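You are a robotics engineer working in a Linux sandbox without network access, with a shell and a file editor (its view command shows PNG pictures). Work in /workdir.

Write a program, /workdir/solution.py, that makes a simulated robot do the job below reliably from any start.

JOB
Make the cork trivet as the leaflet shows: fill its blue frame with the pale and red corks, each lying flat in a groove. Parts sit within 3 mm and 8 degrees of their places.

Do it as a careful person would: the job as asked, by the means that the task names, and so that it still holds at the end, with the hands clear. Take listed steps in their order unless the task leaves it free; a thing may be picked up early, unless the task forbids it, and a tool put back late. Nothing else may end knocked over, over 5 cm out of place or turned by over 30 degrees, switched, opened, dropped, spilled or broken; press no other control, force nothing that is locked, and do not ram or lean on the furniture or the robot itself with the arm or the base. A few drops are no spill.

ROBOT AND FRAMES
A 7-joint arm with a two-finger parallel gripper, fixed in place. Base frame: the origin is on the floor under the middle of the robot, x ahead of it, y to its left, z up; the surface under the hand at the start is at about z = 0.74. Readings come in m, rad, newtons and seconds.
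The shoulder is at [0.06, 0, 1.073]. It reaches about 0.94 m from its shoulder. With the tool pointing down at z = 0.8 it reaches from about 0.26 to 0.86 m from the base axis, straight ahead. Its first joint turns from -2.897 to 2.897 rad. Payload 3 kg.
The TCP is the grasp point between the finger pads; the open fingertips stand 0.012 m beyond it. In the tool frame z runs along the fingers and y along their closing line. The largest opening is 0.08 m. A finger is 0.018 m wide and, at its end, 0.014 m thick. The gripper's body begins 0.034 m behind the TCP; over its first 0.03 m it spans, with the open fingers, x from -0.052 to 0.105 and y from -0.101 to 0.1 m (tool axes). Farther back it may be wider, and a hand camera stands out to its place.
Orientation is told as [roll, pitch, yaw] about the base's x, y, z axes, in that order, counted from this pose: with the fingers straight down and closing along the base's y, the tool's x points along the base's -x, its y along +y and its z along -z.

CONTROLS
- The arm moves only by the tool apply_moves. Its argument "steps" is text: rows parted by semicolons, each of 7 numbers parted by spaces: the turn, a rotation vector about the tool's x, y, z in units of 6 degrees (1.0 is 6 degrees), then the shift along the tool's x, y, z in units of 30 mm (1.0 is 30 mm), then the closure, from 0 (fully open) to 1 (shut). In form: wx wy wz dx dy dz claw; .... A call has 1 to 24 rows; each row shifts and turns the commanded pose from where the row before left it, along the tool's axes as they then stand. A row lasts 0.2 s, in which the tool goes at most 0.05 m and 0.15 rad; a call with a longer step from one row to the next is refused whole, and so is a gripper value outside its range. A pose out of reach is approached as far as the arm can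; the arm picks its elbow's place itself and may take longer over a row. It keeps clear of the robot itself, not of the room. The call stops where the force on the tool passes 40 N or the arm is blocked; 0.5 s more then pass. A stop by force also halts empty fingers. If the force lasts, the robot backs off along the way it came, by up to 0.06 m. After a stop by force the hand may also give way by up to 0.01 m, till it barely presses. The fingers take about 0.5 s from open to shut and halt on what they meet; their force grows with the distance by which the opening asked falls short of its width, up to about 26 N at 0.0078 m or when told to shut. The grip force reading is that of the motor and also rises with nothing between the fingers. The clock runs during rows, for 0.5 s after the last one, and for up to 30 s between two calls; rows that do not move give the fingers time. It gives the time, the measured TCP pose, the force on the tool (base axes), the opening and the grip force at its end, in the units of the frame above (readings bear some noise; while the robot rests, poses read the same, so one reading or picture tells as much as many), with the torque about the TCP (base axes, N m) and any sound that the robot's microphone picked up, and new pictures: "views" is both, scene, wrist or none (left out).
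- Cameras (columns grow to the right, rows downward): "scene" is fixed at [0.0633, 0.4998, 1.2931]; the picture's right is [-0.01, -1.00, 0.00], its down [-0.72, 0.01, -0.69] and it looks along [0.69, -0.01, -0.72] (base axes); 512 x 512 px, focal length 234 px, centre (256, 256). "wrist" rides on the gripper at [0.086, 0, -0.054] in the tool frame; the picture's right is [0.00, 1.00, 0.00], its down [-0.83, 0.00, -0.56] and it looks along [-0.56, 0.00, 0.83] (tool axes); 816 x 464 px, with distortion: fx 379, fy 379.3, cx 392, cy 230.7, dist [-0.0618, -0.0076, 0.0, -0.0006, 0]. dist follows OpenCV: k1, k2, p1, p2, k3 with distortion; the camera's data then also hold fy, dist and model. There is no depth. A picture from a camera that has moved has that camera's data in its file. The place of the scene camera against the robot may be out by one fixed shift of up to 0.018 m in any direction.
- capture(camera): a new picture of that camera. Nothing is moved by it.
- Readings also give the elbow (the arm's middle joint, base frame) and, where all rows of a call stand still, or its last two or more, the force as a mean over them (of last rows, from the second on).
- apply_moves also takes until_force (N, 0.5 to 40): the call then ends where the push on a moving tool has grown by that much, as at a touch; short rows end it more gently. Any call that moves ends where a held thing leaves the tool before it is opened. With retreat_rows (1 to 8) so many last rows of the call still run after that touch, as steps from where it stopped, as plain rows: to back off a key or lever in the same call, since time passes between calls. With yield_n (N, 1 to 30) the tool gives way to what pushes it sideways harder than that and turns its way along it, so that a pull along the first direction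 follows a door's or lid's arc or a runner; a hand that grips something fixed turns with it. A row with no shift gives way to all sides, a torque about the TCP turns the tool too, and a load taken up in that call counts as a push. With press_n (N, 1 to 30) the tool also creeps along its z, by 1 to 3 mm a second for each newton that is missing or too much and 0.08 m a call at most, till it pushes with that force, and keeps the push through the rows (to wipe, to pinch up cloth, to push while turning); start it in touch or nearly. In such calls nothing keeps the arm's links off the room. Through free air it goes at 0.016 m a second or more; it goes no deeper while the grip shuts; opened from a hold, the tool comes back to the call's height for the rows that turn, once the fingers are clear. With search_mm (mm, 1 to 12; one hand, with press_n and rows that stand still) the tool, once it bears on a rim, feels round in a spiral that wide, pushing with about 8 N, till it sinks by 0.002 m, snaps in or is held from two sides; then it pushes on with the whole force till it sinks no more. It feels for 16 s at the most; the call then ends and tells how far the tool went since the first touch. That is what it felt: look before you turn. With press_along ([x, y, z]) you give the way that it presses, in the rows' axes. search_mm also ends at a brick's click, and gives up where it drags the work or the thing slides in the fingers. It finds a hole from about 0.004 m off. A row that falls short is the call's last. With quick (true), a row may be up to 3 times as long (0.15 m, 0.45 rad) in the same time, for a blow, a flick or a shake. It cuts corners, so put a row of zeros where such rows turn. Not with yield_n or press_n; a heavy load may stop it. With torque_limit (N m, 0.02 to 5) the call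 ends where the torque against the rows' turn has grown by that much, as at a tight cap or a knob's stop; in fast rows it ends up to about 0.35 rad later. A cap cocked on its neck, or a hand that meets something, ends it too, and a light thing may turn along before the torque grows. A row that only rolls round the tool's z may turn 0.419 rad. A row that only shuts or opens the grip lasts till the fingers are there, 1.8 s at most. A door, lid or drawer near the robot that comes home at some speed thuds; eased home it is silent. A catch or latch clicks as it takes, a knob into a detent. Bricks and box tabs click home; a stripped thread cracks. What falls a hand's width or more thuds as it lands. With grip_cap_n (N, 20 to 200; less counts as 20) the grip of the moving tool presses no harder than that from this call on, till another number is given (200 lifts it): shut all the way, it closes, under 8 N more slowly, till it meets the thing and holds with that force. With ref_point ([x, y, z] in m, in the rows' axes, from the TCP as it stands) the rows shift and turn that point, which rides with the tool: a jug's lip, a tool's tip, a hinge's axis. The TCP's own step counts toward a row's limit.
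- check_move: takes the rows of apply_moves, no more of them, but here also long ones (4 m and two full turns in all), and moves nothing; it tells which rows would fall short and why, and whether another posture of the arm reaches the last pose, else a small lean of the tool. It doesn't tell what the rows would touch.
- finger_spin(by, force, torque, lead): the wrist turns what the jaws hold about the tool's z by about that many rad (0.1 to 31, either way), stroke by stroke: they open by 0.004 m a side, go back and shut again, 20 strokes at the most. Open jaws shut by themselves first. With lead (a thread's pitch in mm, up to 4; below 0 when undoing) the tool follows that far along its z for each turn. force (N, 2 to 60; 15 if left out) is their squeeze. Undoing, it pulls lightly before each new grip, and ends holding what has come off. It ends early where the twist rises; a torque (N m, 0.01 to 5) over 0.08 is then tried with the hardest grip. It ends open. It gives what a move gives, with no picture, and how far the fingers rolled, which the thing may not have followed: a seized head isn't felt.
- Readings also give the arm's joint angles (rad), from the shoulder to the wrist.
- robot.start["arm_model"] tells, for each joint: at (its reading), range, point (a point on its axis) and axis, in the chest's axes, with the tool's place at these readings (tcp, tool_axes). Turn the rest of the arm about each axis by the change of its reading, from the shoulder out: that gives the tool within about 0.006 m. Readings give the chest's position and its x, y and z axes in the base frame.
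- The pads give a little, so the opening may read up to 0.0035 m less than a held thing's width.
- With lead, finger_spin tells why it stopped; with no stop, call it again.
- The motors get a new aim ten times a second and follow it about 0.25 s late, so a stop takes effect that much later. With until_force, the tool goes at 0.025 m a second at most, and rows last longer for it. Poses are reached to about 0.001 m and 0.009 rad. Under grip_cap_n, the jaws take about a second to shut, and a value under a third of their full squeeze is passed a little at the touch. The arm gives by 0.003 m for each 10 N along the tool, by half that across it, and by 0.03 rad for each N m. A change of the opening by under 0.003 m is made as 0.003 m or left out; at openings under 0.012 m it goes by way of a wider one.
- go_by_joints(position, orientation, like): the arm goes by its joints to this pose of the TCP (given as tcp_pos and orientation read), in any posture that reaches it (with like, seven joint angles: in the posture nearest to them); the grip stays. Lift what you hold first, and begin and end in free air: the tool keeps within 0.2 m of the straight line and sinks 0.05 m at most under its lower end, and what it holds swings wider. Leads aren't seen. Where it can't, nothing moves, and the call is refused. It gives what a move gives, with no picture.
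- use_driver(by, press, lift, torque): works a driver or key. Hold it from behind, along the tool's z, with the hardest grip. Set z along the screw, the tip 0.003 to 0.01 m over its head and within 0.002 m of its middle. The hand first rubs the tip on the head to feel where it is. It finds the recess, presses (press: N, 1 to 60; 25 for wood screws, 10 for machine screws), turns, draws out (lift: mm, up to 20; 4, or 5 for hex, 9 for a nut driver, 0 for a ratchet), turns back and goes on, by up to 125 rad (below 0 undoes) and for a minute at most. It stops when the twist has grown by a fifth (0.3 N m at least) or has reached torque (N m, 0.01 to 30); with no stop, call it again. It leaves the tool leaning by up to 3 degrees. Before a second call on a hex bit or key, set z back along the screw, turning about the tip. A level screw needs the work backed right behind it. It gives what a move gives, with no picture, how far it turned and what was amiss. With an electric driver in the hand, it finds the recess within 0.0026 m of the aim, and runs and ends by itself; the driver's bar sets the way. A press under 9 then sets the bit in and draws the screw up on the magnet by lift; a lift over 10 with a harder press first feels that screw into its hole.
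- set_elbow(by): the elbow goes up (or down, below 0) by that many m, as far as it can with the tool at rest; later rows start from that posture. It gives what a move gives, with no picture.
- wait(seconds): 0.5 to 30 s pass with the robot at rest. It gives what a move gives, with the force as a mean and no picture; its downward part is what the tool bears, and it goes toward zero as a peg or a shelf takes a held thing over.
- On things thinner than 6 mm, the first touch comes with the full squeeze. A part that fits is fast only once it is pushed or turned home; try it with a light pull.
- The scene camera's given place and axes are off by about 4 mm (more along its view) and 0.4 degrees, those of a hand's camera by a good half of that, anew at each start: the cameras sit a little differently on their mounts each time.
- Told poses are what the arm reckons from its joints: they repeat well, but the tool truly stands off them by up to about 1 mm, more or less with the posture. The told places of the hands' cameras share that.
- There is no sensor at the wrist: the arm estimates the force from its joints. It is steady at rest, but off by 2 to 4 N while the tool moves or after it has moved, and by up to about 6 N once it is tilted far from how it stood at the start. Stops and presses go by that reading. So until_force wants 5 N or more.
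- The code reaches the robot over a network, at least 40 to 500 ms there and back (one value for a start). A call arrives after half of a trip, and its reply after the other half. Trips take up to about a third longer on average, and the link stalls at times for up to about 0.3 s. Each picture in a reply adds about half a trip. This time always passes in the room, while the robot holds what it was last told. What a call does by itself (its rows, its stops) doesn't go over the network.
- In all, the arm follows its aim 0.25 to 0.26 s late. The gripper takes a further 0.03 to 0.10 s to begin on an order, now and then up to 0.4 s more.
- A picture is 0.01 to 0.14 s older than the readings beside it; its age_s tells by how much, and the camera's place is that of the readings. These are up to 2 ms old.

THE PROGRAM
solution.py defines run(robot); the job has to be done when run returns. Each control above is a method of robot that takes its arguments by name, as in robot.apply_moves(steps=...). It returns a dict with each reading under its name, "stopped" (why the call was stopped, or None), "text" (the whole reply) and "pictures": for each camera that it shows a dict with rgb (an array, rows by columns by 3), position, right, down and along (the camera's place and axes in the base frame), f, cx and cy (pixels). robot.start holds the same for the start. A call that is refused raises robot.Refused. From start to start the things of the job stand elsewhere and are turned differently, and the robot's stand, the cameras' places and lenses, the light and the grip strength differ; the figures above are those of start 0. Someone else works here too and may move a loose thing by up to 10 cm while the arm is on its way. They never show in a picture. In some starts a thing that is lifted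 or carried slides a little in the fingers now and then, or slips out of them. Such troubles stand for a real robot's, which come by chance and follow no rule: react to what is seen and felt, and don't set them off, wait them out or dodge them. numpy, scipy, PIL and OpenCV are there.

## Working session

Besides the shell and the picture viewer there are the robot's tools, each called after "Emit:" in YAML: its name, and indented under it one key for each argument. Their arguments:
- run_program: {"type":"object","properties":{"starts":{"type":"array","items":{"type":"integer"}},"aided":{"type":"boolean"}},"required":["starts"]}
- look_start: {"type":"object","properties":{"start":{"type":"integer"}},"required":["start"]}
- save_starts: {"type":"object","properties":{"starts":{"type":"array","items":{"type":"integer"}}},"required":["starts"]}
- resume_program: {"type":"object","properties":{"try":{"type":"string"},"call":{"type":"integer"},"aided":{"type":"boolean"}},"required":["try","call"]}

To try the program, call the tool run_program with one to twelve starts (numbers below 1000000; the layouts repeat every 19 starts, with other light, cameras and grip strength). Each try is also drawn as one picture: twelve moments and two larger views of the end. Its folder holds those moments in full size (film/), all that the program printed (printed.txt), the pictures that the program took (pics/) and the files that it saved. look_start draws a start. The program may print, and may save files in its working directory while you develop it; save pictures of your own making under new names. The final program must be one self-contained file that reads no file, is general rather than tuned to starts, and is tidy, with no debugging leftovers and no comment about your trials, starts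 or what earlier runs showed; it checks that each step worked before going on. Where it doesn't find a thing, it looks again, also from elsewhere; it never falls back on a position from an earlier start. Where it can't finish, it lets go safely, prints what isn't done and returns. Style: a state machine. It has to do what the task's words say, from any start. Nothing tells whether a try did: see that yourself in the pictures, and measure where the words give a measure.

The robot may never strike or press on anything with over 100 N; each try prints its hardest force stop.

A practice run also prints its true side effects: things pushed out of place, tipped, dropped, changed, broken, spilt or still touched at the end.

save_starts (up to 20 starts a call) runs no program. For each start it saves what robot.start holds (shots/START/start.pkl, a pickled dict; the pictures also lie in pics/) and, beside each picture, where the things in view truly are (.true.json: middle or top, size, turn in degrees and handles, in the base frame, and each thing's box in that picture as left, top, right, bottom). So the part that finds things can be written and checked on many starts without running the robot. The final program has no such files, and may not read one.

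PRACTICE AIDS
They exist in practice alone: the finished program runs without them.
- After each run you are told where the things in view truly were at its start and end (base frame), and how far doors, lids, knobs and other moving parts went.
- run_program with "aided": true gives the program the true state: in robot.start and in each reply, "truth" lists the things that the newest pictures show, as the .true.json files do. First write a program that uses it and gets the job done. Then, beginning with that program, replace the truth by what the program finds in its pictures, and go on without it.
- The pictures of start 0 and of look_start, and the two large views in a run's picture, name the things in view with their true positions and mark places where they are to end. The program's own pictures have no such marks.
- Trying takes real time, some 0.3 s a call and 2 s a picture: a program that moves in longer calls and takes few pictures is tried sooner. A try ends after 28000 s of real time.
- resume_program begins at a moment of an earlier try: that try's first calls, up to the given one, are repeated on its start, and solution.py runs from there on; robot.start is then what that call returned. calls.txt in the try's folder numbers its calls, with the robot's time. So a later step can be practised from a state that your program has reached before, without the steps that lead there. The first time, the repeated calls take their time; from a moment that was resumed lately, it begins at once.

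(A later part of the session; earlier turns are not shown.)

```bash
cd /workdir; cat src/35_camera* src/40_room* src/50_corks*
```

```text
# --------------------------------------------------------------------------- the hand camera

def box_corners(low, high):
    return np.array(list(itertools.product(*zip(low, high))))


def finger_boxes(gap):
    """Fingertips and finger shanks as (low, high) corners in tool axes."""
    boxes = []
    for side in (-1, 1):
        for half_width, inner, outer, low, high in ((0.009, 0.0, 0.0145, -0.006, TIP_BEYOND_TCP),
                                                    (0.0105, 0.004, 0.020, -0.018, -0.006),
                                                    (0.0105, 0.004, 0.027, -0.036, -0.018)):
            near, far = sorted((side * (gap / 2 + inner), side * (gap / 2 + outer)))
            boxes.append(((-half_width, near, low), (half_width, far, high)))
    return boxes


class HandCamera:
    """The hand camera's true mount and colour cast, measured on the frame and the table."""

    def __init__(self, reply):
        told = View(reply["pictures"]["wrist"])
        tcp, axes = measured_pose(reply)
        self.offset = (told.origin - tcp) @ axes
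        self.axes = Rotation.from_matrix(told.axes @ axes).as_matrix()
        self.correction = np.zeros(6)
        self.white = np.ones(3)

    def place(self, view, reply, correction):
        tcp, axes = measured_pose(reply)
        view.origin = tcp + axes @ (self.offset + correction[:3])
        view.axes = Rotation.from_rotvec(correction[3:]).as_matrix() @ self.axes @ axes.T
        return view

    def view(self, reply):
        view = self.place(View(reply["pictures"]["wrist"], self.white), reply, self.correction)
        tcp, axes = measured_pose(reply)
        for low, high in finger_boxes(reply["finger_gap"]):
            view.hide(box_corners(np.subtract(low, 0.001), np.add(high, 0.001)) @ axes.T + tcp)
        return view

    def balance(self, reply, frame):
        """Take the table round the frame for neutral grey."""
        view = self.view(reply)
        grid = grid_on_plane(frame.centre, frame.yaw, 0.13, 0.13, 0.003)
        colours, in_sight = view.plan(grid)
        colours = colours[in_sight & (frame.distance(grid) > 0.012)] * self.white
        shares = colours / np.maximum(colours.mean(1, keepdims=True), 1)
        keep = np.ones(len(shares), bool)
        for width in (0.15, 0.08, 0.04):
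            white = np.median(shares[keep], 0)
            keep = abs(shares - white).max(1) < width
        self.white = white

    def calibrate(self, replies, frame):
        """Fit the mount and the empty frame to views from several sides.

        Returns the frame and the worst view's median error in pixels.
        """
        views = [self.view(reply) for reply in replies]
        for stage, reach in enumerate((16, 6, 3, 2)):
            if stage == 2:
                frame = turn_to_weave(views, frame)
            marks = [outline_marks(view, frame, reach) for view in views]
            if stage >= 2:
                marks = [[np.concatenate(pair) for pair in zip(found, divider_marks(view, frame, reach))]
                         for view, found in zip(views, marks)]

            def view_errors(values):
                return [mark_errors(self.place(view, reply, values[:6]), frame.shifted(values[6:]), found)
                        for view, reply, found in zip(views, replies, marks)]

            def errors(values):
                return np.concatenate([*view_errors(values), values[:3] / 0.003, values[3:6] / 0.006])

            values = least_squares(errors, [*self.correction, 0, 0, 0], loss="soft_l1" if stage < 2 else "cauchy",
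                                   f_scale=0.7, x_scale=0.001).x
            worst = max(np.median(abs(e)) if len(e) > 60 else np.inf for e in view_errors(values))
            self.correction, frame = values[:6], frame.shifted(values[6:])
        return frame, worst


# ------------------------------------------------------------------ the leaflet and the table

@dataclass
class Leaflet:
    """The leaning sheet behind the frame: middle of its foot, the level way into it, and its lean."""
    foot: np.ndarray
    yaw: float
    lean: float

    def axes(self):
        """Columns: along the foot to the left, up the sheet, and into it."""
        back = heading(self.yaw)
        return np.column_stack([heading(self.yaw + np.pi / 2), UP * np.cos(self.lean) + back * np.sin(self.lean),
                                back * np.cos(self.lean) - UP * np.sin(self.lean)])

    def points(self, left, up):
        return self.foot + left[None, :, None] * self.axes()[:, 0] + up[:, None, None] * self.axes()[:, 1]

    def solid(self):
        """Points on the sheet and down the sides of the stand behind it."""
        sheet = self.points(np.linspace(-0.5, 0.5, 43) * LEAFLET_WIDTH, np.linspace(0, LEAFLET_HEIGHT, 31))
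        sides = sheet[:, [0, -1]].reshape(-1, 3)
        stand = [at_height(p, h) for p in sides for h in np.arange(0, p[2] - TABLE_Z, 0.02)]
        return np.concatenate([sheet.reshape(-1, 3), stand])

    def hide_in(self, view):
        left, up = np.linspace(-0.5, 0.5, 9) * (LEAFLET_WIDTH + 0.006), np.linspace(0.004, LEAFLET_HEIGHT + 0.01, 7)
        sheet = self.points(left, up)
        for row, column in itertools.product(range(len(up) - 1), range(len(left) - 1)):
            view.hide(sheet[row:row + 2, column:column + 2].reshape(-1, 3))


def matched_points(first, second):
    """Places of the marks that two views share."""
    found = []
    for view in (first, second):
        grey = view.rgb.mean(2)
        grey = np.clip(grey * 220 / np.percentile(grey, 98), 0, 255).astype(np.uint8)
        found.append(cv2.SIFT_create(contrastThreshold=0.02).detectAndCompute(grey, 1 - view.hidden))
    if min(len(marks) for marks, _ in found) < 10:
        return np.zeros((0, 3))
    pairs = [a for a, b in cv2.BFMatcher().knnMatch(found[0][1], found[1][1], k=2) if a.distance < 0.8 * b.distance]
    if not pairs:
        return np.zeros((0, 3))
    rays = first.rays([found[0][0][pair.queryIdx].pt for pair in pairs])
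    others = second.rays([found[1][0][pair.trainIdx].pt for pair in pairs])
    base, across = second.origin - first.origin, np.cross(rays, others)
    sine = np.maximum(np.linalg.norm(across, axis=1), 1e-6)
    depth = (np.cross(base, others) * across).sum(1) / sine ** 2
    good = (abs(across @ base) / sine < 0.003) & (sine > 0.12) & (depth > 0.1) & (depth < 0.8)
    return (first.origin + rays * depth[:, None])[good]


def find_leaflet(views, frame):
    """The sheet's plane from its print as seen from several places, then its side edges; or None."""
    points = np.concatenate([matched_points(a, b) for a, b in itertools.combinations(views, 2)])
    points = points[(points[:, 2] > TABLE_Z + 0.025) & (frame.distance(points) < 0.35)]
    if len(points) < 25:
        return None
    triples = points[np.random.default_rng(0).integers(len(points), size=(600, 3))]
    normals = unit(np.cross(triples[:, 1] - triples[:, 0], triples[:, 2] - triples[:, 0]) + 1e-12)
    near = abs(points @ normals.T - (triples[:, 0] * normals).sum(1)) < 0.004
    on_sheet = near[:, np.argmax(near.sum(0) * (abs(normals[:, 2]) < 0.7))]
    for _ in range(4):
        middle = points[on_sheet].mean(0)
        normal = np.linalg.svd(points[on_sheet] - middle, full_matrices=False)[2][2]
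        on_sheet = abs((points - middle) @ normal) < 0.004
        if on_sheet.sum() < 20:
            return None
    normal *= np.sign(normal @ (middle - frame.centre))
    back = heading(yaw_of(normal))
    leaflet = Leaflet(frame.centre + back * ((middle - frame.centre) @ normal) / (back @ normal),
                      yaw_of(normal), float(np.arcsin(-normal[2])))

    step, band = 0.002, 3
    left = np.arange(-0.36, 0.36, step)
    edge, count = np.zeros(len(left)), np.zeros(len(left))
    for view in views:
        colours, in_sight = view.plan(leaflet.points(left, np.arange(0.008, 0.09, 0.004)))
        logs = np.log(cv2.blur(colours, (band, 1)).mean(2) + 4)
        seen = np.roll(in_sight, band, 1) & np.roll(in_sight, -band, 1)
        edge += (np.clip(np.roll(logs, -band + 1, 1) - np.roll(logs, band - 1, 1), -0.3, 0.3) * seen).sum(0)
        count += seen.sum(0)
    edge /= np.maximum(count, 20)
    width = round(LEAFLET_WIDTH / step)
    contrast = gaussian_filter1d(edge[:-width] - edge[width:], 1)
    if contrast.max() < 0.12:
        return None
    return replace(leaflet, foot=leaflet.foot + leaflet.axes()[:, 0] * (left[np.argmax(contrast)] + LEAFLET_WIDTH / 2))


@dataclass
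class Table:
    """The table top as a rectangle: a point on it, the way to the wall, and its extents from that point."""
    origin: np.ndarray
    yaw: float
    low: np.ndarray
    high: np.ndarray

    def to_local(self, points):
        """Coordinates towards the wall and to the left."""
        return ((points - self.origin) @ about_z(self.yaw))[..., :2]

    def to_world(self, back, left, height=0.0):
        return self.origin + about_z(self.yaw) @ [back, left, height]

    def inside(self, points):
        """Distance to the nearest edge, below zero off the table."""
        local = self.to_local(points)
        return np.minimum(local - self.low, self.high - local).min(-1)


def find_table(views, frame, leaflet):
    """The rectangle of grey that the frame stands on, or None."""
    step = 0.004
    grid = grid_on_plane(frame.centre, leaflet.yaw, 0.4, 0.75, step)
    votes = np.zeros(grid.shape[:2])
    for view in views:
        colours, in_sight = view.plan(grid)
        votes += np.where(looks_grey(cv2.blur(colours, (3, 3))), 1.0, -1.0) * in_sight / np.linalg.norm(grid - view.origin, axis=2) ** 2
    votes = np.sign(votes)
    votes[frame.distance(grid) < 0.01] = 1

    def best_span(coordinate, weights):
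        """The stretch of a coordinate through zero in which grey outweighs the rest the most."""
        edges = np.arange(-0.9, 0.9, step)
        totals = np.concatenate([[0], np.cumsum(np.histogram(coordinate, edges, weights=weights)[0])])
        half = len(edges) // 2
        low, high = np.argmin(totals[:half]), half + np.argmax(totals[half:])
        return totals[high] - totals[low], edges[low], edges[high]

    options = []
    for yaw in leaflet.yaw + np.radians(np.arange(-15, 15.1, 0.5)):
        local = (grid - frame.centre) @ about_z(yaw)
        near = abs(local[..., 1]) < 0.42
        options.append((*best_span(local[near, 0], votes[near]), yaw))
    _, front, wall, yaw = max(options)
    local = (grid - frame.centre) @ about_z(yaw)
    strip = (local[..., 0] > front) & (local[..., 0] < wall)
    _, right, left = best_span(local[strip, 1], votes[strip] - 0.2)
    if wall - front < 2 * FRAME_HALF + 0.05 or left - right < LEAFLET_WIDTH:
        return None
    return Table(frame.centre, yaw, np.array([front, right]), np.array([wall, left]))


# ---------------------------------------------------------------------------------- the corks

@dataclass(eq=False)
class Cork:
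    colour: str
    centre: np.ndarray
    axis: np.ndarray
    trust: float = 0.0

    def height(self):
        return self.centre[2] - TABLE_Z

    def slope(self):
        return float(np.arcsin(min(abs(self.axis[2]), 1.0)))

    def raised(self):
        """Whether it does anything else than lie on the table."""
        return self.height() > CORK_RADIUS + 0.0035

    def propped(self):
        """Whether it lies too high and too steep to be flat in a groove."""
        return self.slope() > 0.09 and self.height() > FLOOR_HEIGHT + CORK_RADIUS + 0.0025

    def carried(self, turn, shift):
        return Cork(self.colour, turn @ self.centre + shift, turn @ self.axis)

    def contains(self, points):
        along = (points - self.centre) @ self.axis
        return (abs(along) < CORK_LENGTH / 2) & (((points - self.centre) ** 2).sum(-1) - along ** 2 < CORK_RADIUS ** 2)

    def overlaps(self, other):
        cores = [cork.centre + np.linspace(-1, 1, 7)[:, None] * (CORK_LENGTH / 2 - CORK_RADIUS) * cork.axis for cork in (self, other)]
        return np.linalg.norm(cores[0][:, None] - cores[1], axis=2).min() < 1.5 * CORK_RADIUS

    def rim_points(self, first, along, angles):
        """Points on the mantle; `first` is the direction of angle zero."""
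        second = np.cross(self.axis, first)
        return (self.centre + along[:, None] * self.axis
                + CORK_RADIUS * (np.cos(angles)[:, None] * first + np.sin(angles)[:, None] * second))

    def surface(self, rings=9, spokes=12):
        first = unit(np.cross(self.axis, UP if self.slope() < 1.2 else heading(0.0)))
        along, angles = np.meshgrid(np.linspace(-0.5, 0.5, rings) * CORK_LENGTH, np.arange(spokes) * 2 * np.pi / spokes)
        return self.rim_points(first, along.ravel(), angles.ravel())

    def hull(self, margin=0.0):
        """The rims of its ends, set out by a margin."""
        rims = self.surface(2, 24) - self.centre
        ends = np.outer(rims @ self.axis, self.axis)
        return self.centre + rims + margin * (unit(ends) + unit(rims - ends))

    def silhouette(self, eye, count=12):
        """Points of the outline as seen from `eye`, and the outline's direction at each."""
        lengthwise = (eye - self.centre) @ self.axis
        sideways = eye - self.centre - lengthwise * self.axis + 1e-9
        grazing = np.arccos(min(CORK_RADIUS / np.linalg.norm(sideways), 0.99))
        spread = np.linspace(-0.9, 0.9, count)
        along, angles = [spread * CORK_LENGTH / 2] * 2, [np.full(count, grazing), np.full(count, -grazing)]
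        for end in (-1, 1):
            face_shows = end * lengthwise > CORK_LENGTH / 2
            along.append(np.full(count, end * CORK_LENGTH / 2))
            angles.append(np.pi + spread * (np.pi - grazing) * 0.9 if face_shows else spread * grazing * 0.9)
        along, angles = np.concatenate(along), np.concatenate(angles)
        points = self.rim_points(unit(sideways), along, angles)
        directions = np.cross(self.axis, points - self.centre) / CORK_RADIUS
        directions[:2 * count] = self.axis
        endways = abs(unit(np.cross(directions, points - eye)) @ self.axis) > np.sqrt(0.5)
        inward = np.where(endways[:, None], np.cross(self.axis, directions), -np.sign(along)[:, None] * self.axis)
        return points + CORK_CHAMFER * inward, directions


def lying_cork(colour, point, yaw, base=0.0):
    return Cork(colour, at_height(point, base + CORK_RADIUS), heading(yaw))


def cork_outline(view, cork, count=12):
    points, directions = cork.silhouette(view.origin, count)
    pixels = view.project(points)
    normals = unit((view.project(points + 0.0005 * directions) - pixels)[:, ::-1] * [-1, 1] + 1e-9)
    outward = ((pixels - view.project(cork.centre)) * normals).sum(1)
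    return points, pixels, normals * np.where(outward < 0, -1, 1)[:, None]


def cork_marks(view, cork, shifts, turns, reach, above):
    """Offsets of the edges found along a cork's outline, how each way of moving it changes them, and which were sought."""
    points, pixels, normals = cork_outline(view, cork)
    in_sight = view.shows(pixels, 4) & (points[:, 2] > TABLE_Z + above)
    offsets, good = find_edges(view, cork.colour, pixels, normals, reach)
    motions = [np.broadcast_to(shift, points.shape) for shift in shifts] + [np.cross(turn, points - cork.centre) for turn in turns]
    slopes = np.column_stack([((view.project(points + 0.01 * motion) - pixels) * normals).sum(1) / 0.01 for motion in motions])
    return offsets[good & in_sight], slopes[good & in_sight], in_sight


def fit_cork(views, cork, shifts, turns, reaches=(6, 4, 2, 2), above=-np.inf):
    """Fit a cork's outline in the views, as far as it lies higher than `above` over the table.

    Rows of `shifts` and `turns` are the ways in which it is free, each as long as is likely.
    Returns the cork, the share of its outline in sight that agrees, and the share in sight.
    """
    shifts, turns = np.reshape(shifts, (-1, 3)), np.reshape(turns, (-1, 3))
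    guess, amounts = cork, np.zeros(len(shifts) + len(turns))
    for reach in (*reaches, None):
        offsets, slopes, in_sight = map(np.concatenate, zip(*(cork_marks(view, cork, shifts, turns, reach or 2, above) for view in views)))
        if reach is None or len(offsets) < 6:
            return cork, float((abs(offsets) < 1.5).sum() / max(in_sight.sum(), 12)), float(in_sight.mean())
        change = np.zeros_like(amounts)
        for scale in (reach, reach / 2, reach / 3, reach / 3):
            weighted = slopes.T / (1 + ((offsets - slopes @ change) / scale) ** 2)
            change = np.linalg.solve(weighted @ slopes + np.eye(len(amounts)), weighted @ offsets - amounts)
        amounts = amounts + change
        cork = Cork(guess.colour, guess.centre + amounts[:len(shifts)] @ shifts,
                    Rotation.from_rotvec(amounts[len(shifts):] @ turns).apply(guess.axis))


LEVEL_SHIFTS = np.array([[0.01, 0, 0], [0, 0.01, 0]])


def cork_pixels(view, cork):
    """The part of the picture that a cork covers."""
    cover = np.zeros(view.hidden.shape, np.uint8)
    pixels = view.project(cork.hull())
    if pixels.min() > -1e3:
        cv2.fillConvexPoly(cover, cv2.convexHull(np.rint(pixels * 8).astype(np.int32)), 1, shift=3)
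    return cover.astype(bool)


def colour_mask(view, colour):
    return looks(colour, cv2.GaussianBlur(view.rgb, (0, 0), 0.8)) & (view.hidden == 0)


def mask_at(mask, pixels):
    index = np.clip(np.rint(pixels), 0, np.array(mask.shape[::-1]) - 1).astype(int)
    return mask[index[..., 1], index[..., 0]]


def cover_share(view, cork, coloured, least_seen=0.7):
    """The share of a cork's place in the picture that shows its colour; None if too little is in sight."""
    rim = cork.silhouette(view.origin)[0] - cork.centre
    pixels = view.project(cork.centre + np.concatenate([0.85 * rim, 0.5 * rim]))
    seen = view.shows(pixels)
    return float(mask_at(coloured, pixels)[seen].mean()) if seen.mean() > least_seen else None


def refit_cork(view, cork, shifts, turns):
    """Fit a cork that may have slid in those ways, from several first guesses; None if it is not there."""
    coloured, options = colour_mask(view, cork.colour), []
    guesses = [cork] + [replace(cork, centre=cork.centre + way * shift) for shift in shifts for way in (-2, 2)]
    guesses += [replace(cork, axis=Rotation.from_rotvec(way * turn).apply(cork.axis)) for turn in turns for way in (-2.5, 2.5)]
    for guess in guesses:
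        fitted, agrees, _ = fit_cork([view], guess, shifts, turns, (10, 6, 3, 2))
        if (cover_share(view, fitted, coloured, 0.2) or 0.0) > 0.8:
            options.append((agrees + 0.12 * (guess is cork), fitted))
    return max(options, key=lambda option: option[0])[1] if options else None


def best_cover(view, coloured, unexplained, centres, shapes):
    """Of the corks `shapes`, each tried at all `centres`, those that best explain a coloured patch."""
    options = []
    for shape in shapes:
        rim = shape.silhouette(view.origin, 6)[0] - shape.centre
        margin = 0.002 * unit(rim)
        places = centres[:, None] + UP * (shape.centre[2] - centres[0, 2])
        inner, outer = view.project(places + np.concatenate([rim - margin, rim / 2])), view.project(places + rim + margin)
        fill = np.where(view.shows(inner), 1.5 * mask_at(coloured, inner) + 0.5 * mask_at(unexplained, inner) - 1, 0.2)
        clear = view.shows(outer) & ~mask_at(unexplained, outer)
        score = fill.mean(1) + 0.6 * clear.mean(1)
        options.append((score.max(), replace(shape, centre=places[np.argmax(score), 0])))
    return [cork for _, cork in sorted(options, key=lambda option: -option[0])]


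def find_corks(view, allowed, colours=(PALE, RED)):
    """Corks that lie or stand on the table where `allowed(points)` holds."""
    rows, columns = np.mgrid[0:view.size[1]:2, 0:view.size[0]:2]
    found = []
    for colour in colours:
        coloured = colour_mask(view, colour)
        spots = np.column_stack([columns[coloured[::2, ::2]], rows[coloured[::2, ::2]]])
        if not len(spots):
            continue
        rays = view.rays(spots)
        places = view.origin + rays * ((TABLE_Z + CORK_RADIUS - view.origin[2]) / np.minimum(rays[:, 2], -0.05))[:, None]
        keep = allowed(places) & (rays[:, 2] < -0.3)
        spots, places = spots[keep], places[keep]
        _, first = np.unique(np.rint(places[:, :2] / 0.003), axis=0, return_index=True)
        spots, places = spots[first], places[first]
        patches = mask_at(cv2.connectedComponents(coloured.astype(np.uint8))[1], spots)
        unexplained = coloured.copy()
        for patch in np.unique(patches):
            left = patches == patch
            while left.sum() > 35:
                centres = places[left][::1 + left.sum() // 500]
                middle = centres.mean(0)
                shapes = [lying_cork(colour, middle, yaw) for yaw in np.radians(np.arange(0, 180, 15))]
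                shapes.append(Cork(colour, at_height(middle, CORK_LENGTH / 2), UP))
                fits = [fit_cork([view], guess, LEVEL_SHIFTS, UP * 0.3)
                        for guess in best_cover(view, coloured, unexplained, centres, shapes)[:2]]
                cork, agrees, in_sight = max(fits, key=lambda fit: fit[1])
                cover = cork_pixels(view, cork)
                seen = cover & (view.hidden == 0)
                if agrees < 0.55 or in_sight < 0.5 or coloured[seen].mean() < 0.8 or unexplained[seen].mean() < 0.5:
                    break
                found.append(replace(cork, trust=agrees * in_sight / np.linalg.norm(cork.centre - view.origin)))
                unexplained &= cv2.dilate(cover.astype(np.uint8), np.ones((5, 5), np.uint8)) == 0
                left &= mask_at(unexplained, spots)
    return found
```

```bash
cd /workdir; cat src/55_block* src/60_arm* 
```

```text
# ---------------------------------------------------------------- corks astray on the frame

def fit_seat(views, seated, neighbours):
    """Fit the cork in a groove, trying it flat and propped on a divider at either end.  Returns it and how well it agrees."""
    views = [view.without(other.hull() for other in neighbours
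                          if np.linalg.norm(other.centre - view.origin) < np.linalg.norm(seated.centre - view.origin))
             for view in views]
    across = np.cross(UP, seated.axis)
    guesses = [seated] + [Cork(seated.colour, seated.centre + 0.0025 * way + 0.0055 * UP, unit(way + 0.27 * UP))
                          for way in (seated.axis, -seated.axis)]
    fits = [fit_cork(views, guess, [0.002 * seated.axis, 0.001 * across, 0.001 * UP], [0.02 * UP, 0.08 * across],
                     (8, 5, 3, 2), DIVIDER_HEIGHT + 0.0005) for guess in guesses]
    return max(fits, key=lambda fit: fit[1])[:2]


def shows_empty(views, seated):
    """Whether most of the top of a cork lying there would be where a view shows blue."""
    top = seated.centre + 0.8 * CORK_RADIUS * UP + np.linspace(-0.4, 0.4, 9)[None, :, None] * CORK_LENGTH * seated.axis
    return any((looks(BLUE, colours) & in_sight).mean() > 0.6 for colours, in_sight in (view.plan(top) for view in views))


def unexplained(view, colour, known):
    """The pixels of that colour which none of the known corks accounts for."""
    explained = np.zeros(view.hidden.shape, np.uint8)
    for cork in known:
        if cork.colour == colour:
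            explained |= cork_pixels(view, cork)
    return colour_mask(view, colour) & (cv2.dilate(explained, np.ones((5, 5), np.uint8)) == 0)


class Block:
    """The space on and round the frame, cut into small cells that are judged in several views."""
    STEP = 0.002
    LOW, HIGH = np.array([-0.136, -0.136, 0.0]), np.array([0.136, 0.136, 0.064])

    def __init__(self, views, frame, table):
        self.views, self.frame = views, frame
        ticks = [np.arange(low, high + self.STEP / 2, self.STEP) for low, high in zip(self.LOW, self.HIGH)]
        local = np.stack(np.meshgrid(*ticks, indexing="ij"), -1)
        self.cells = frame.to_world(local)
        self.walls = local[..., 2] <= frame_relief(local[:, :, :1, :2])
        self.pixels = [view.project(self.cells).astype(np.float32) for view in views]
        self.shown = [view.shows(pixels) & (table.inside(view.beyond(self.cells)) > 0.008) for view, pixels in zip(views, self.pixels)]

    def index(self, points):
        return (self.frame.to_local(points) - self.LOW) / self.STEP

    def solid(self, corks):
        solid = self.walls.copy()
        for cork in corks:
            near = tuple(slice(max(int(k) - 14, 0), max(int(k) + 15, 0)) for k in self.index(cork.centre))
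            solid[near] |= cork.contains(self.cells[near])
        return solid

    def unshaded(self, view, solid):
        """Which cells nothing solid hides from the camera, worked out layer by layer from the top."""
        x, y, z = self.index(view.origin)
        light = np.ones(solid.shape, np.float32)
        for layer in range(solid.shape[2] - 2, -1, -1):
            spread = (z - layer) / (z - layer - 1)
            rays = np.array([[spread, 0, y * (1 - spread)], [0, spread, x * (1 - spread)]])
            above = light[..., layer + 1] * ~solid[..., layer + 1]
            light[..., layer] = cv2.warpAffine(above, rays, above.shape, borderValue=1)
        return light > 0.75

    def worth(self, colour, known):
        """For each cell, how much speaks for a further cork of that colour there, or against it."""
        solid = self.solid(known)
        against, support = np.zeros(solid.shape), np.zeros(solid.shape)
        for view, pixels, shown in zip(self.views, self.pixels, self.shown):
            seen = shown & self.unshaded(view, solid)
            may_hide = unexplained(view, RED if colour == PALE else PALE, known)
            against += seen & ~mask_at(colour_mask(view, colour) | may_hide, pixels)
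            support += seen & mask_at(unexplained(view, colour, known), pixels)
        return np.where(solid, -2.0, np.where(against > 0, -0.5 - against / 2, support / len(self.views)))

    def further_cork(self, colour, known):
        """The cork of that colour that best explains what the known corks do not, and how well."""
        worth = self.worth(colour, known)
        seeds = self.cells[worth > 0.3]
        if len(seeds) < 60:
            return None, 0.0
        along, radius, angle = (a.ravel() for a in np.meshgrid(np.linspace(-0.47, 0.47, 14) * CORK_LENGTH,
                                                               np.array([0.45, 0.9]) * CORK_RADIUS, np.arange(9) * 2 * np.pi / 9))
        body = np.column_stack([along, radius * np.cos(angle + 100 * along), radius * np.sin(angle + 100 * along)])
        dice = np.random.default_rng(0)
        trials = np.column_stack([seeds[dice.integers(len(seeds), size=3000)], dice.uniform(0, np.pi, 3000), dice.normal(0, 0.3, 3000)])
        for spread in (1.0, 0.7, 0.45, 0.3, 0.15, 0.08, 0.0):
            axes = Rotation.from_euler("ZY", trials[:, 3:]).as_matrix()
            points = trials[:, None, :3] + body @ axes.transpose(0, 2, 1)
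            scores = map_coordinates(worth, np.moveaxis(self.index(points), -1, 0), order=1, cval=-1.0).mean(1)
            order = np.argsort(3 * trials[:, 2] - scores)[:30]
            cork, score = Cork(colour, trials[order[0], :3], axes[order[0], :, 0]), float(scores[order[0]])
            changes = dice.normal(size=(900, 5)) * spread * [0.005, 0.005, 0.004, 0.3, 0.2]
            trials = np.concatenate([trials[order], np.repeat(trials[order], 30, 0) + changes])
        return cork, score


# ------------------------------------------------------------------------------------ the arm

@dataclass
class Pose:
    """A pose of the tool.  With yaw zero the camera looks along the base's x; pitch leans the
    fingers away from the camera and roll tilts their closing line.  Yaw counts whole turns."""
    position: np.ndarray
    yaw: float
    roll: float = 0.0
    pitch: float = 0.0

    def axes(self):
        return Rotation.from_euler("ZXY", [self.yaw, self.roll, -self.pitch]).as_matrix() @ FINGERS_DOWN

    def angles(self):
        return np.array([self.yaw, self.roll, self.pitch])

    def shifted(self, shift):
        return replace(self, position=self.position + shift)

    def backed(self, distance):
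        return self.shifted(-distance * self.axes()[:, 2])

    def placing(self, tool_point, place):
        """The pose, turned like this one, that brings a point given in tool axes to `place`."""
        return replace(self, position=place - self.axes() @ tool_point)

    def steps_to(self, other, length, angle):
        """Evenly spaced poses that lead to `other`, at most that far apart."""
        shift, turn = other.position - self.position, other.angles() - self.angles()
        count = int(max(1, np.ceil(np.linalg.norm(shift) / length), np.ceil(abs(turn).sum() / angle)))
        return [Pose(self.position + shift * k / count, *(self.angles() + turn * k / count)) for k in range(1, count + 1)]


class Arm:
    """Moves the tool through poses, and knows what it can reach."""
    ROW_SHIFT, ROW_TURN, MAX_ROWS = 0.03, np.radians(6), 24
    TOUCH_FORCE = 8.0

    def __init__(self, robot):
        self.robot, self.reply = robot, robot.start
        self.aim = measured_pose(self.reply)
        self.opening = self.reply["finger_gap"]
        model = self.reply["arm_model"]
        shoulder, elbow, wrist = (np.array(model["point"][k]) for k in (1, 3, 5))
        to_tool = np.array(model["tcp"]) - wrist
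        self.shoulder = shoulder + self.reply["chest position"]
        self.stretch = np.linalg.norm(elbow - shoulder) + np.linalg.norm(wrist - elbow) - 0.006
        self.wrist_behind = to_tool @ model["axis"][6]
        self.wrist_aside = np.linalg.norm(np.cross(to_tool, model["axis"][6]))
        self.twist_range = -np.array(model["range"][6])[::-1] + np.radians([9, -9])

    def gap(self):
        return self.reply["finger_gap"]

    def bearing(self, position):
        return yaw_of(position - self.shoulder)

    def pose(self):
        position, axes = self.aim
        yaw, roll, pitch = Rotation.from_matrix(axes @ FINGERS_DOWN).as_euler("ZXY")
        expected = self.bearing(position) - self.reply["joint angles"][6]
        return Pose(position, expected + wrap(yaw - expected), roll, -pitch)

    def unwound(self, pose):
        """The same pose, with its yaw in the turn that the last joint can make."""
        middle = self.bearing(pose.position) + self.twist_range.mean()
        return replace(pose, yaw=middle + wrap(pose.yaw - middle))

    def eased(self, pose):
        """The pose, turned back as far as the last joint needs."""
        twist = self.wrist(pose)[1]
        return replace(pose, yaw=pose.yaw + np.clip(twist, *(self.twist_range + [0.1, -0.1])) - twist)

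    def wrist(self, pose):
        """Where the wrist stands, and how far the last joint is turned."""
        axes = pose.axes()
        behind = pose.position - self.wrist_behind * axes[:, 2]
        x, y, _ = (self.shoulder - behind) @ axes
        roughly = pose.yaw - self.bearing(pose.position)
        return behind + self.wrist_aside * axes @ unit(np.array([x, y, 0])), roughly + wrap(np.arctan2(y, x) - roughly)

    def spare_reach(self, pose):
        """How far a pose lies within the arm's reach; the last joint's range counts 0.1 m a radian."""
        wrist, twist = self.wrist(pose)
        span = np.linalg.norm(wrist - self.shoulder)
        return min(span - 0.25, self.stretch - span, 0.1 * (twist - self.twist_range[0]), 0.1 * (self.twist_range[1] - twist))

    def row(self, turn=(0, 0, 0), shift=(0, 0, 0)):
        values = [*np.divide(turn, self.ROW_TURN), *np.divide(shift, self.ROW_SHIFT), 1 - self.opening / FULL_OPENING]
        return " ".join(f"{value:.5f}" for value in values)

    def send(self, rows, goal, **options):
        """Run rows that lead to `goal`; tells whether the tool got there."""
        self.reply = self.robot.apply_moves(steps="; ".join(rows), **options)
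        position, axes = measured_pose(self.reply)
        shift, turn = position - goal[0], Rotation.from_matrix(axes @ goal[1].T).as_rotvec()
        arrived = not self.reply["stopped"] and np.linalg.norm(shift) < 0.004 and np.linalg.norm(turn) < 0.03
        trust = 0.2 if arrived else 1.0
        self.aim = goal[0] + trust * shift, Rotation.from_rotvec(trust * turn).as_matrix() @ goal[1]
        return arrived

    def move(self, path, look=False, feel=False, step=0.035):
        """Follow the poses; `look` ends with a picture, `feel` goes slowly and stops at a touch."""
        poses = [self.pose()]
        for pose in path:
            poses += poses[-1].steps_to(pose, 0.005 if feel else step, 0.13)
        poses = poses[1:] + poses[-1:]
        while poses:
            batch, poses = poses[:self.MAX_ROWS], poses[self.MAX_ROWS:]
            rows, (position, axes) = [], self.aim
            for pose in batch:
                rows.append(self.row(Rotation.from_matrix(axes.T @ pose.axes()).as_rotvec(), (pose.position - position) @ axes))
                position, axes = pose.position, pose.axes()
            options = {"until_force": self.TOUCH_FORCE} if feel else {}
            if look and not poses:
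                options["views"] = "wrist"
            if not self.send(rows, (position, axes), **options):
                return False
        return True

    def set_opening(self, opening):
        self.opening = float(np.clip(opening, 0, FULL_OPENING))
        self.send([self.row()] * 2, self.aim)

    def look(self):
        self.send([self.row()], self.aim, views="wrist")
        return self.reply
```

```bash
cd /workdir; cat src/70_plan*
```

```text
# ----------------------------------------------------------------------------------- planning

BY_ENDS, BY_SIDES = "ends", "sides"
GRIP_WIDTH = {BY_ENDS: CORK_LENGTH, BY_SIDES: 2 * CORK_RADIUS}
# How far the cork's axis lies beyond the fingertips.  Shallow grips let it sink into its groove
# while the fingers stay over its neighbours.
GRIP_LEAD = {BY_ENDS: 0.005, BY_SIDES: -0.003}
GRIP_PLAY, RELEASE_PLAY = 0.010, 0.005
HOVER, CARRY_HEIGHT, SHOVE = 0.055, 0.050, 0.008

# The hand's body, the box and the camera on it, and the wrist, as (low, high) in tool axes.
BODY_BOXES = [((-0.022, -0.102, -0.100), (0.022, 0.102, -0.034)),
              ((-0.032, -0.070, -0.160), (0.032, 0.070, -0.064)),
              ((-0.053, -0.024, -0.095), (0.0, 0.024, -0.034)),
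              ((0.0, -0.024, -0.125), (0.108, 0.024, -0.038)),
              ((-0.052, -0.052, -0.300), (0.052, 0.052, -0.100))]
WRIST_RADIUS = 0.08


@dataclass(eq=False)
class Groove:
    step: int
    colour: str
    x: float
    y: float
    filled: bool = False

    def cork(self, frame):
        """The cork as it is to lie here."""
        return lying_cork(self.colour, frame.to_world(np.array([self.x, self.y, 0])),
                          frame.yaw + (np.pi / 2 if self.colour == RED else 0), FLOOR_HEIGHT)


def leaflet_grooves():
    """The grooves in the order of the leaflet's steps: row by row from +y, pale before red."""
    cells = [(2, PALE, -1, 1), (2, PALE, 1, 1), (3, RED, 0, 1), (4, PALE, 0, 0), (5, RED, -1, 0), (5, RED, 1, 0),
             (6, PALE, -1, -1), (6, PALE, 1, -1), (7, RED, 0, -1)]
    return [Groove(step, colour, (i + side * (colour == RED)) * CELL_PITCH, (j + side * (colour == PALE)) * CELL_PITCH)
            for step, colour, i, j in cells for side in (0.25, -0.25)]


@dataclass
class Grip:
    """A way to take a cork."""
    cork: Cork
    kind: str
    pose: Pose
    cost: float

    def opening(self):
        return GRIP_WIDTH[self.kind] + GRIP_PLAY

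    def way_in(self):
        return [self.pose.backed(distance) for distance in (HOVER, 0.012, 0)]

    def held(self):
        """The cork in tool axes."""
        axes = self.pose.axes()
        return self.cork.carried(axes.T, -axes.T @ self.pose.position)

    def following(self, cork):
        """The same grip on the cork as it is now seen to lie."""
        turn = wrap(yaw_of(cork.axis) - yaw_of(self.cork.axis), np.pi) if cork.slope() < 1.0 else 0.0
        return replace(self, cork=cork, pose=replace(self.pose, yaw=self.pose.yaw + turn).placing(self.held().centre, cork.centre))

    def resembles(self, other):
        return np.linalg.norm(self.cork.centre - other.cork.centre) < 0.02 and abs(self.pose.angles() - other.pose.angles()).max() < 0.15


def box_distance(points, boxes):
    """Least distance of the points from the boxes."""
    if not len(points):
        return np.inf
    low, high = np.array(boxes).transpose(1, 0, 2)[:, :, None]
    over = np.maximum(low - points, points - high)
    return float((np.linalg.norm(np.maximum(over, 0), axis=2) + np.minimum(over.max(2), 0)).min())


class Scene:
    """What is known to stand on the table, and which poses and paths keep clear of it."""

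    def __init__(self, arm, frame, leaflet, table):
        self.arm, self.frame, self.leaflet, self.table = arm, frame, leaflet, table
        self.leaflet_points = leaflet.solid()
        self.grooves = leaflet_grooves()
        self.loose = []

    def seated(self):
        return [groove.cork(self.frame) for groove in self.grooves if groove.filled]

    def astray(self):
        """The loose corks that lie in the frame, on it or against it."""
        return [cork for cork in self.loose if cork.raised() and self.frame.distance(cork.centre) < CORK_LENGTH / 2]

    def propped(self):
        """The loose corks that are propped up in an open groove of their colour."""
        seats = [groove.cork(self.frame) for groove in self.grooves if not groove.filled]
        return [cork for cork in self.loose if cork.propped() and any(
            seat.colour == cork.colour and np.linalg.norm(cork.centre - seat.centre) < 0.012 and abs(cork.axis @ seat.axis) > 0.92
            for seat in seats)]

    def small_things(self, without=()):
        """Points on the frame's top and on the corks."""
        spread = np.linspace(-FRAME_HALF, FRAME_HALF, 42)
        top = np.stack(np.meshgrid(spread, spread), -1).reshape(-1, 2)
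        heights = np.where(abs(top).max(1) > FRAME_INNER_HALF - 0.004, FRAME_HEIGHT, DIVIDER_HEIGHT)
        corks = [cork.surface(9, 24) for cork in self.seated() + self.loose if cork not in without]
        return np.concatenate([self.frame.to_world(np.column_stack([top, heights])), *corks])

    def room(self, pose):
        """Distance of the hand and the wrist from the leaflet, the wall and the next tables' things."""
        axes, wrist = pose.axes(), self.arm.wrist(pose)[0]
        boxes = BODY_BOXES + finger_boxes(FULL_OPENING)
        corners = np.concatenate([box_corners(*box) for box in boxes]) @ axes.T + pose.position
        back, left = self.table.to_local(corners).T
        beyond_ends = np.maximum(left - self.table.high[1], self.table.low[1] - left)[corners[:, 2] < TABLE_Z + 0.2]
        local = (self.leaflet_points - pose.position) @ axes
        return min(box_distance(local[abs(local[:, :2]).max(1) < 0.15], boxes),
                   np.linalg.norm(self.leaflet_points - wrist, axis=1).min() - WRIST_RADIUS,
                   self.table.high[0] - max(back.max(), self.table.to_local(wrist)[0] + WRIST_RADIUS),
                   0.04 - beyond_ends.max(initial=-1))

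    @staticmethod
    def finger_room(pose, gap, things):
        """Distance of the fingers from the table and the small things; the body counts 4 mm larger."""
        axes = pose.axes()
        local = (things - pose.position) @ axes
        local = local[abs(local).max(1) < 0.14]
        distances = []
        for boxes, extra in ((finger_boxes(gap), 0.0), (BODY_BOXES, 0.004)):
            lowest = (np.concatenate([box_corners(*box) for box in boxes]) @ axes[2]).min() + pose.position[2] - TABLE_Z
            distances.append(min(lowest, box_distance(local, boxes)) - extra)
        return min(distances)

    def allows(self, pose, margin=0.008):
        return self.arm.spare_reach(pose) > 0 and self.room(pose) > margin

    def paths(self, start, goal, via):
        """Ways to `goal`: straight, then along the table's front, then higher up with the hand upright."""
        def drawn_back(pose, distance):
            beyond = self.table.to_local(pose.position)[0] - self.table.to_local(self.leaflet.foot)[0] + distance
            return self.arm.eased(pose.shifted(-max(beyond, 0) * heading(self.table.yaw)))

        def upright(pose):
            return self.arm.eased(Pose(pose.position, pose.yaw))

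        ends = [(drawn_back(start, distance), drawn_back(goal, distance)) for distance in (0.06, 0.10, 0.14, 0.19)]
        yield [*via, goal]
        for first, last in ends:
            yield from ([first, *via, goal], [*via, last, goal], [first, *via, last, goal])
        for lift, (first, last) in itertools.product((0.0, 0.03, 0.10, 0.25), ends):
            level = max(start.position[2], goal.position[2]) + lift
            up, out, back, over = (pose.shifted(UP * (level - pose.position[2])) for pose in (start, first, last, goal))
            yield [up, out, upright(out), upright(back), back, over, goal]

    def route(self, start, goal, via=()):
        """The first clear way to `goal`, or None."""
        things, gap = self.small_things(), self.arm.gap()
        margin = min(0.009, self.room(start), self.room(goal)) - 0.001
        play = min(0.011, self.finger_room(start, gap, things), self.finger_room(goal, gap, things)) - 0.001
        slack = min(0.001, self.arm.spare_reach(start), self.arm.spare_reach(goal)) - 0.001
        for path in self.paths(start, goal, via):
            poses = (pose for a, b in zip([start, *path], path) for pose in a.steps_to(b, 0.02, 0.15))
            if all(self.arm.spare_reach(pose) > slack and self.room(pose) > margin and self.finger_room(pose, gap, things) > play
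                   for pose in poses):
                return path
        return None

    def leeway(self, poses, opening, things):
        """By how much the poses are within reach and clear of all else, beyond the least that is safe."""
        leeway = min(self.arm.spare_reach(pose) for pose in poses)
        if leeway > -0.02:
            leeway = min(leeway, *(self.finger_room(pose, opening, things) - 0.0015 for pose in poses))
        if leeway > -0.02:
            leeway = min(leeway, *(self.room(pose) - 0.007 for pose in poses))
        return leeway

    def grips(self, cork, leaning=False):
        """The free grips by the ends or by the sides; with `leaning`, by the sides with the hand leaning along the cork."""
        things, slope = self.small_things([cork]), np.arcsin(cork.axis[2])
        for flip in (0, 1) if cork.slope() < 0.8 else ():
            yaw, rise = yaw_of(cork.axis) + flip * np.pi, slope * (1 - 2 * flip)
            if leaning:
                ways = [(BY_SIDES, offset, yaw, 0.0, pitch, abs(pitch) + 50 * abs(offset))
                        for pitch in np.radians([0, 12, -12, 22, -22, -32, -42]) for offset in (0, 0.012, -0.012)]
            else:
                ways = [(BY_ENDS, 0, yaw - np.pi / 2, rise, pitch, abs(pitch)) for pitch in np.radians([0, 12, -12, 22, -22, -32, -42])]
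                ways += [(BY_SIDES, 0, yaw, roll, rise, 0.3 + 3 * abs(roll)) for roll in np.radians([0, 10, -10])]
            for kind, offset, *angles, cost in ways:
                pose = self.arm.unwound(Pose(cork.centre + offset * cork.axis, *angles).backed(TIP_BEYOND_TCP + GRIP_LEAD[kind]))
                grip = Grip(cork, kind, pose, cost + 0.1 * abs(self.arm.wrist(pose)[1]))
                leeway = self.leeway(grip.way_in(), grip.opening(), things)
                if leeway > 0.0005:
                    yield replace(grip, cost=grip.cost + 80 * max(0.0045 - leeway, 0) + 30 * max(0.02 - self.room(pose), 0))

    def rolling_stroke(self, cork, way, values):
        """Poses in which one open fingertip comes down on a cork's top, rolls it that way and rises.

        `values` are the hand's yaw, roll and pitch, the finger's side, and its place along the cork.
        """
        *angles, side, along = values
        pose = self.arm.unwound(Pose(cork.centre, *angles))
        corners = box_corners(*finger_boxes(FULL_OPENING)[0]) * [1, np.copysign(1, side), 1]
        tip = np.average(corners, 0, np.exp(-corners @ pose.axes()[2] / 0.001))
        touch = pose.placing(tip, cork.centre + CORK_RADIUS * UP + along * cork.axis - 0.003 * way)
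        return [touch.shifted(UP * 0.008).backed(0.035),
                *(touch.shifted(ahead * way + up * UP) for ahead, up in ((0, 0.008), (0, 0), (0.005, -0.003), (0.03, -0.003), (0.04, 0.012)))]

    def best_rolling_stroke(self, cork, dice):
        """The stroke with most leeway that rolls a cork towards free ground, found by refining random ones; or None."""
        spots = self.free_spots(cork.centre)
        if cork.raised() or not spots:
            return None
        way = unit(np.cross(UP, cork.axis))
        way *= np.sign(way @ (spots[0] - cork.centre))
        things = self.small_things([cork])
        things = things[np.linalg.norm(things - cork.centre, axis=1) < 0.2]
        yaw_now = self.arm.pose().yaw
        low, high = np.array([yaw_now - 3.5, -0.25, -0.9, -1, -0.014]), np.array([yaw_now + 3.5, 0.25, 0.5, 1, 0.014])

        def worth(values):
            stroke = self.rolling_stroke(cork, way, values)
            leeway = self.leeway(stroke, FULL_OPENING, things)
            return (5 * min(leeway, 0.002) + min(leeway, 0.01) - 0.3 * abs(values[4])
                    - 0.002 * (abs(values[2]) + abs(stroke[0].yaw - yaw_now)))

        found = sorted(dice.uniform(low, high, (1200, 5)), key=worth)[-6:]
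        for spread in np.geomspace(1.0, 0.1, 9):
            changes = spread * dice.normal(size=(15, 5)) * [0.2, 0.07, 0.12, 0, 0.005]
            found = [max([values, *np.clip(values + changes, low, high)], key=worth) for values in found]
        stroke = self.rolling_stroke(cork, way, max(found, key=worth))
        return stroke if self.leeway(stroke, FULL_OPENING, things) > -0.001 else None

    def shoves(self, cork):
        """Free strokes (start, end) of the shut fingertips that shift a cork a little, the most promising first."""
        things, surface = self.small_things([cork]), cork.surface(25, 36)
        near = np.concatenate([things, self.leaflet_points])
        downhill, strokes = yaw_of(cork.axis if cork.axis[2] < 0 else -cork.axis), []
        for quarter in range(4):
            way = heading(downhill + quarter * np.pi / 2)
            gain = np.linalg.norm(near - cork.centre - 0.02 * way, axis=1).min() + (quarter == 0 and cork.slope() > 0.08)
            for depth, turn in itertools.product((0.009, 0.006, 0.004), range(4)):
                tip_z = surface[:, 2].max() - depth
                ahead = ((surface[surface[:, 2] > tip_z] - cork.centre) @ way).min() - (0.0145 if turn % 2 else 0.009)
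                touch = at_height(cork.centre + ahead * way, tip_z + TIP_BEYOND_TCP - TABLE_Z)
                start, end = (self.arm.unwound(Pose(touch + along * way, yaw_of(way) + turn * np.pi / 2)) for along in (-0.006, SHOVE))
                if all(self.allows(pose) and self.finger_room(pose, 0.0, things) > 0.0012 for pose in (start.backed(0.04), start, end)):
                    strokes.append((gain, start, end))
                    break
        return [stroke[1:] for stroke in sorted(strokes, key=lambda stroke: -stroke[0])]

    def ways_to_lay(self, held, target):
        """Free poses that bring the cork `held` (in tool axes) to `target`, the most upright first."""
        below = unit(UP - held.axis[2] * held.axis)
        in_tool = np.array([held.axis, below, np.cross(held.axis, below)])
        ways = []
        for sign, lean in itertools.product((1, -1), np.radians([0, 7, -7, 14, -14, 21, -21])):
            axis = sign * target.axis
            down = Rotation.from_rotvec(lean * axis).apply(-UP)
            axes = np.column_stack([axis, down, np.cross(axis, down)]) @ in_tool
            yaw, roll, pitch = Rotation.from_matrix(axes @ FINGERS_DOWN).as_euler("ZXY")
            pose = self.arm.unwound(Pose(target.centre, yaw, roll, -pitch).placing(held.centre, target.centre))
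            if abs(roll) < 0.2 and all(self.allows(pose.shifted(UP * lift), 0.007) for lift in (0.002, HOVER + 0.015)):
                ways.append((abs(lean) + 0.03 * abs(self.arm.wrist(pose)[1]), pose))
        return [pose for _, pose in sorted(ways, key=lambda way: way[0])]

    def free_spots(self, near):
        """Places to put a cork down where any grip can take it again, the nearest first."""
        foot = self.table.to_local(self.leaflet.foot)[0]
        spots = np.array([self.table.to_world(back, left, CORK_RADIUS)
                          for back in np.arange(self.table.low[0] + 0.06, foot - 0.05, 0.015)
                          for left in np.arange(self.table.low[1] + 0.12, self.table.high[1] - 0.12, 0.015)])
        free = self.frame.distance(spots) + 0.01
        for cork in self.loose:
            free = np.minimum(free, np.linalg.norm(spots - cork.centre, axis=1) - CORK_LENGTH / 2)
        costs = (np.linalg.norm(spots - near, axis=1) + 20 * np.maximum(0.06 - free, 0)
                 + 5 * np.maximum(self.table.to_local(spots)[:, 0] - foot + 0.125, 0)
                 + 5 * np.maximum(np.linalg.norm((spots - self.arm.shoulder)[:, :2], axis=1) - 0.72, 0))
        return [spots[k] for k in np.argsort(costs)[:60] if free[k] > 0.03]

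    def lowest_release(self, pose, gap):
        """The pose, raised until the fingers clear the frame and the corks in it."""
        things = self.small_things()
        for lift in np.arange(0.0008, 0.04, 0.0005):
            if min(self.finger_room(pose.shifted(UP * lift), g, things) for g in (gap, gap + RELEASE_PLAY)) > 0.0012:
                break
        return pose.shifted(UP * lift)
```

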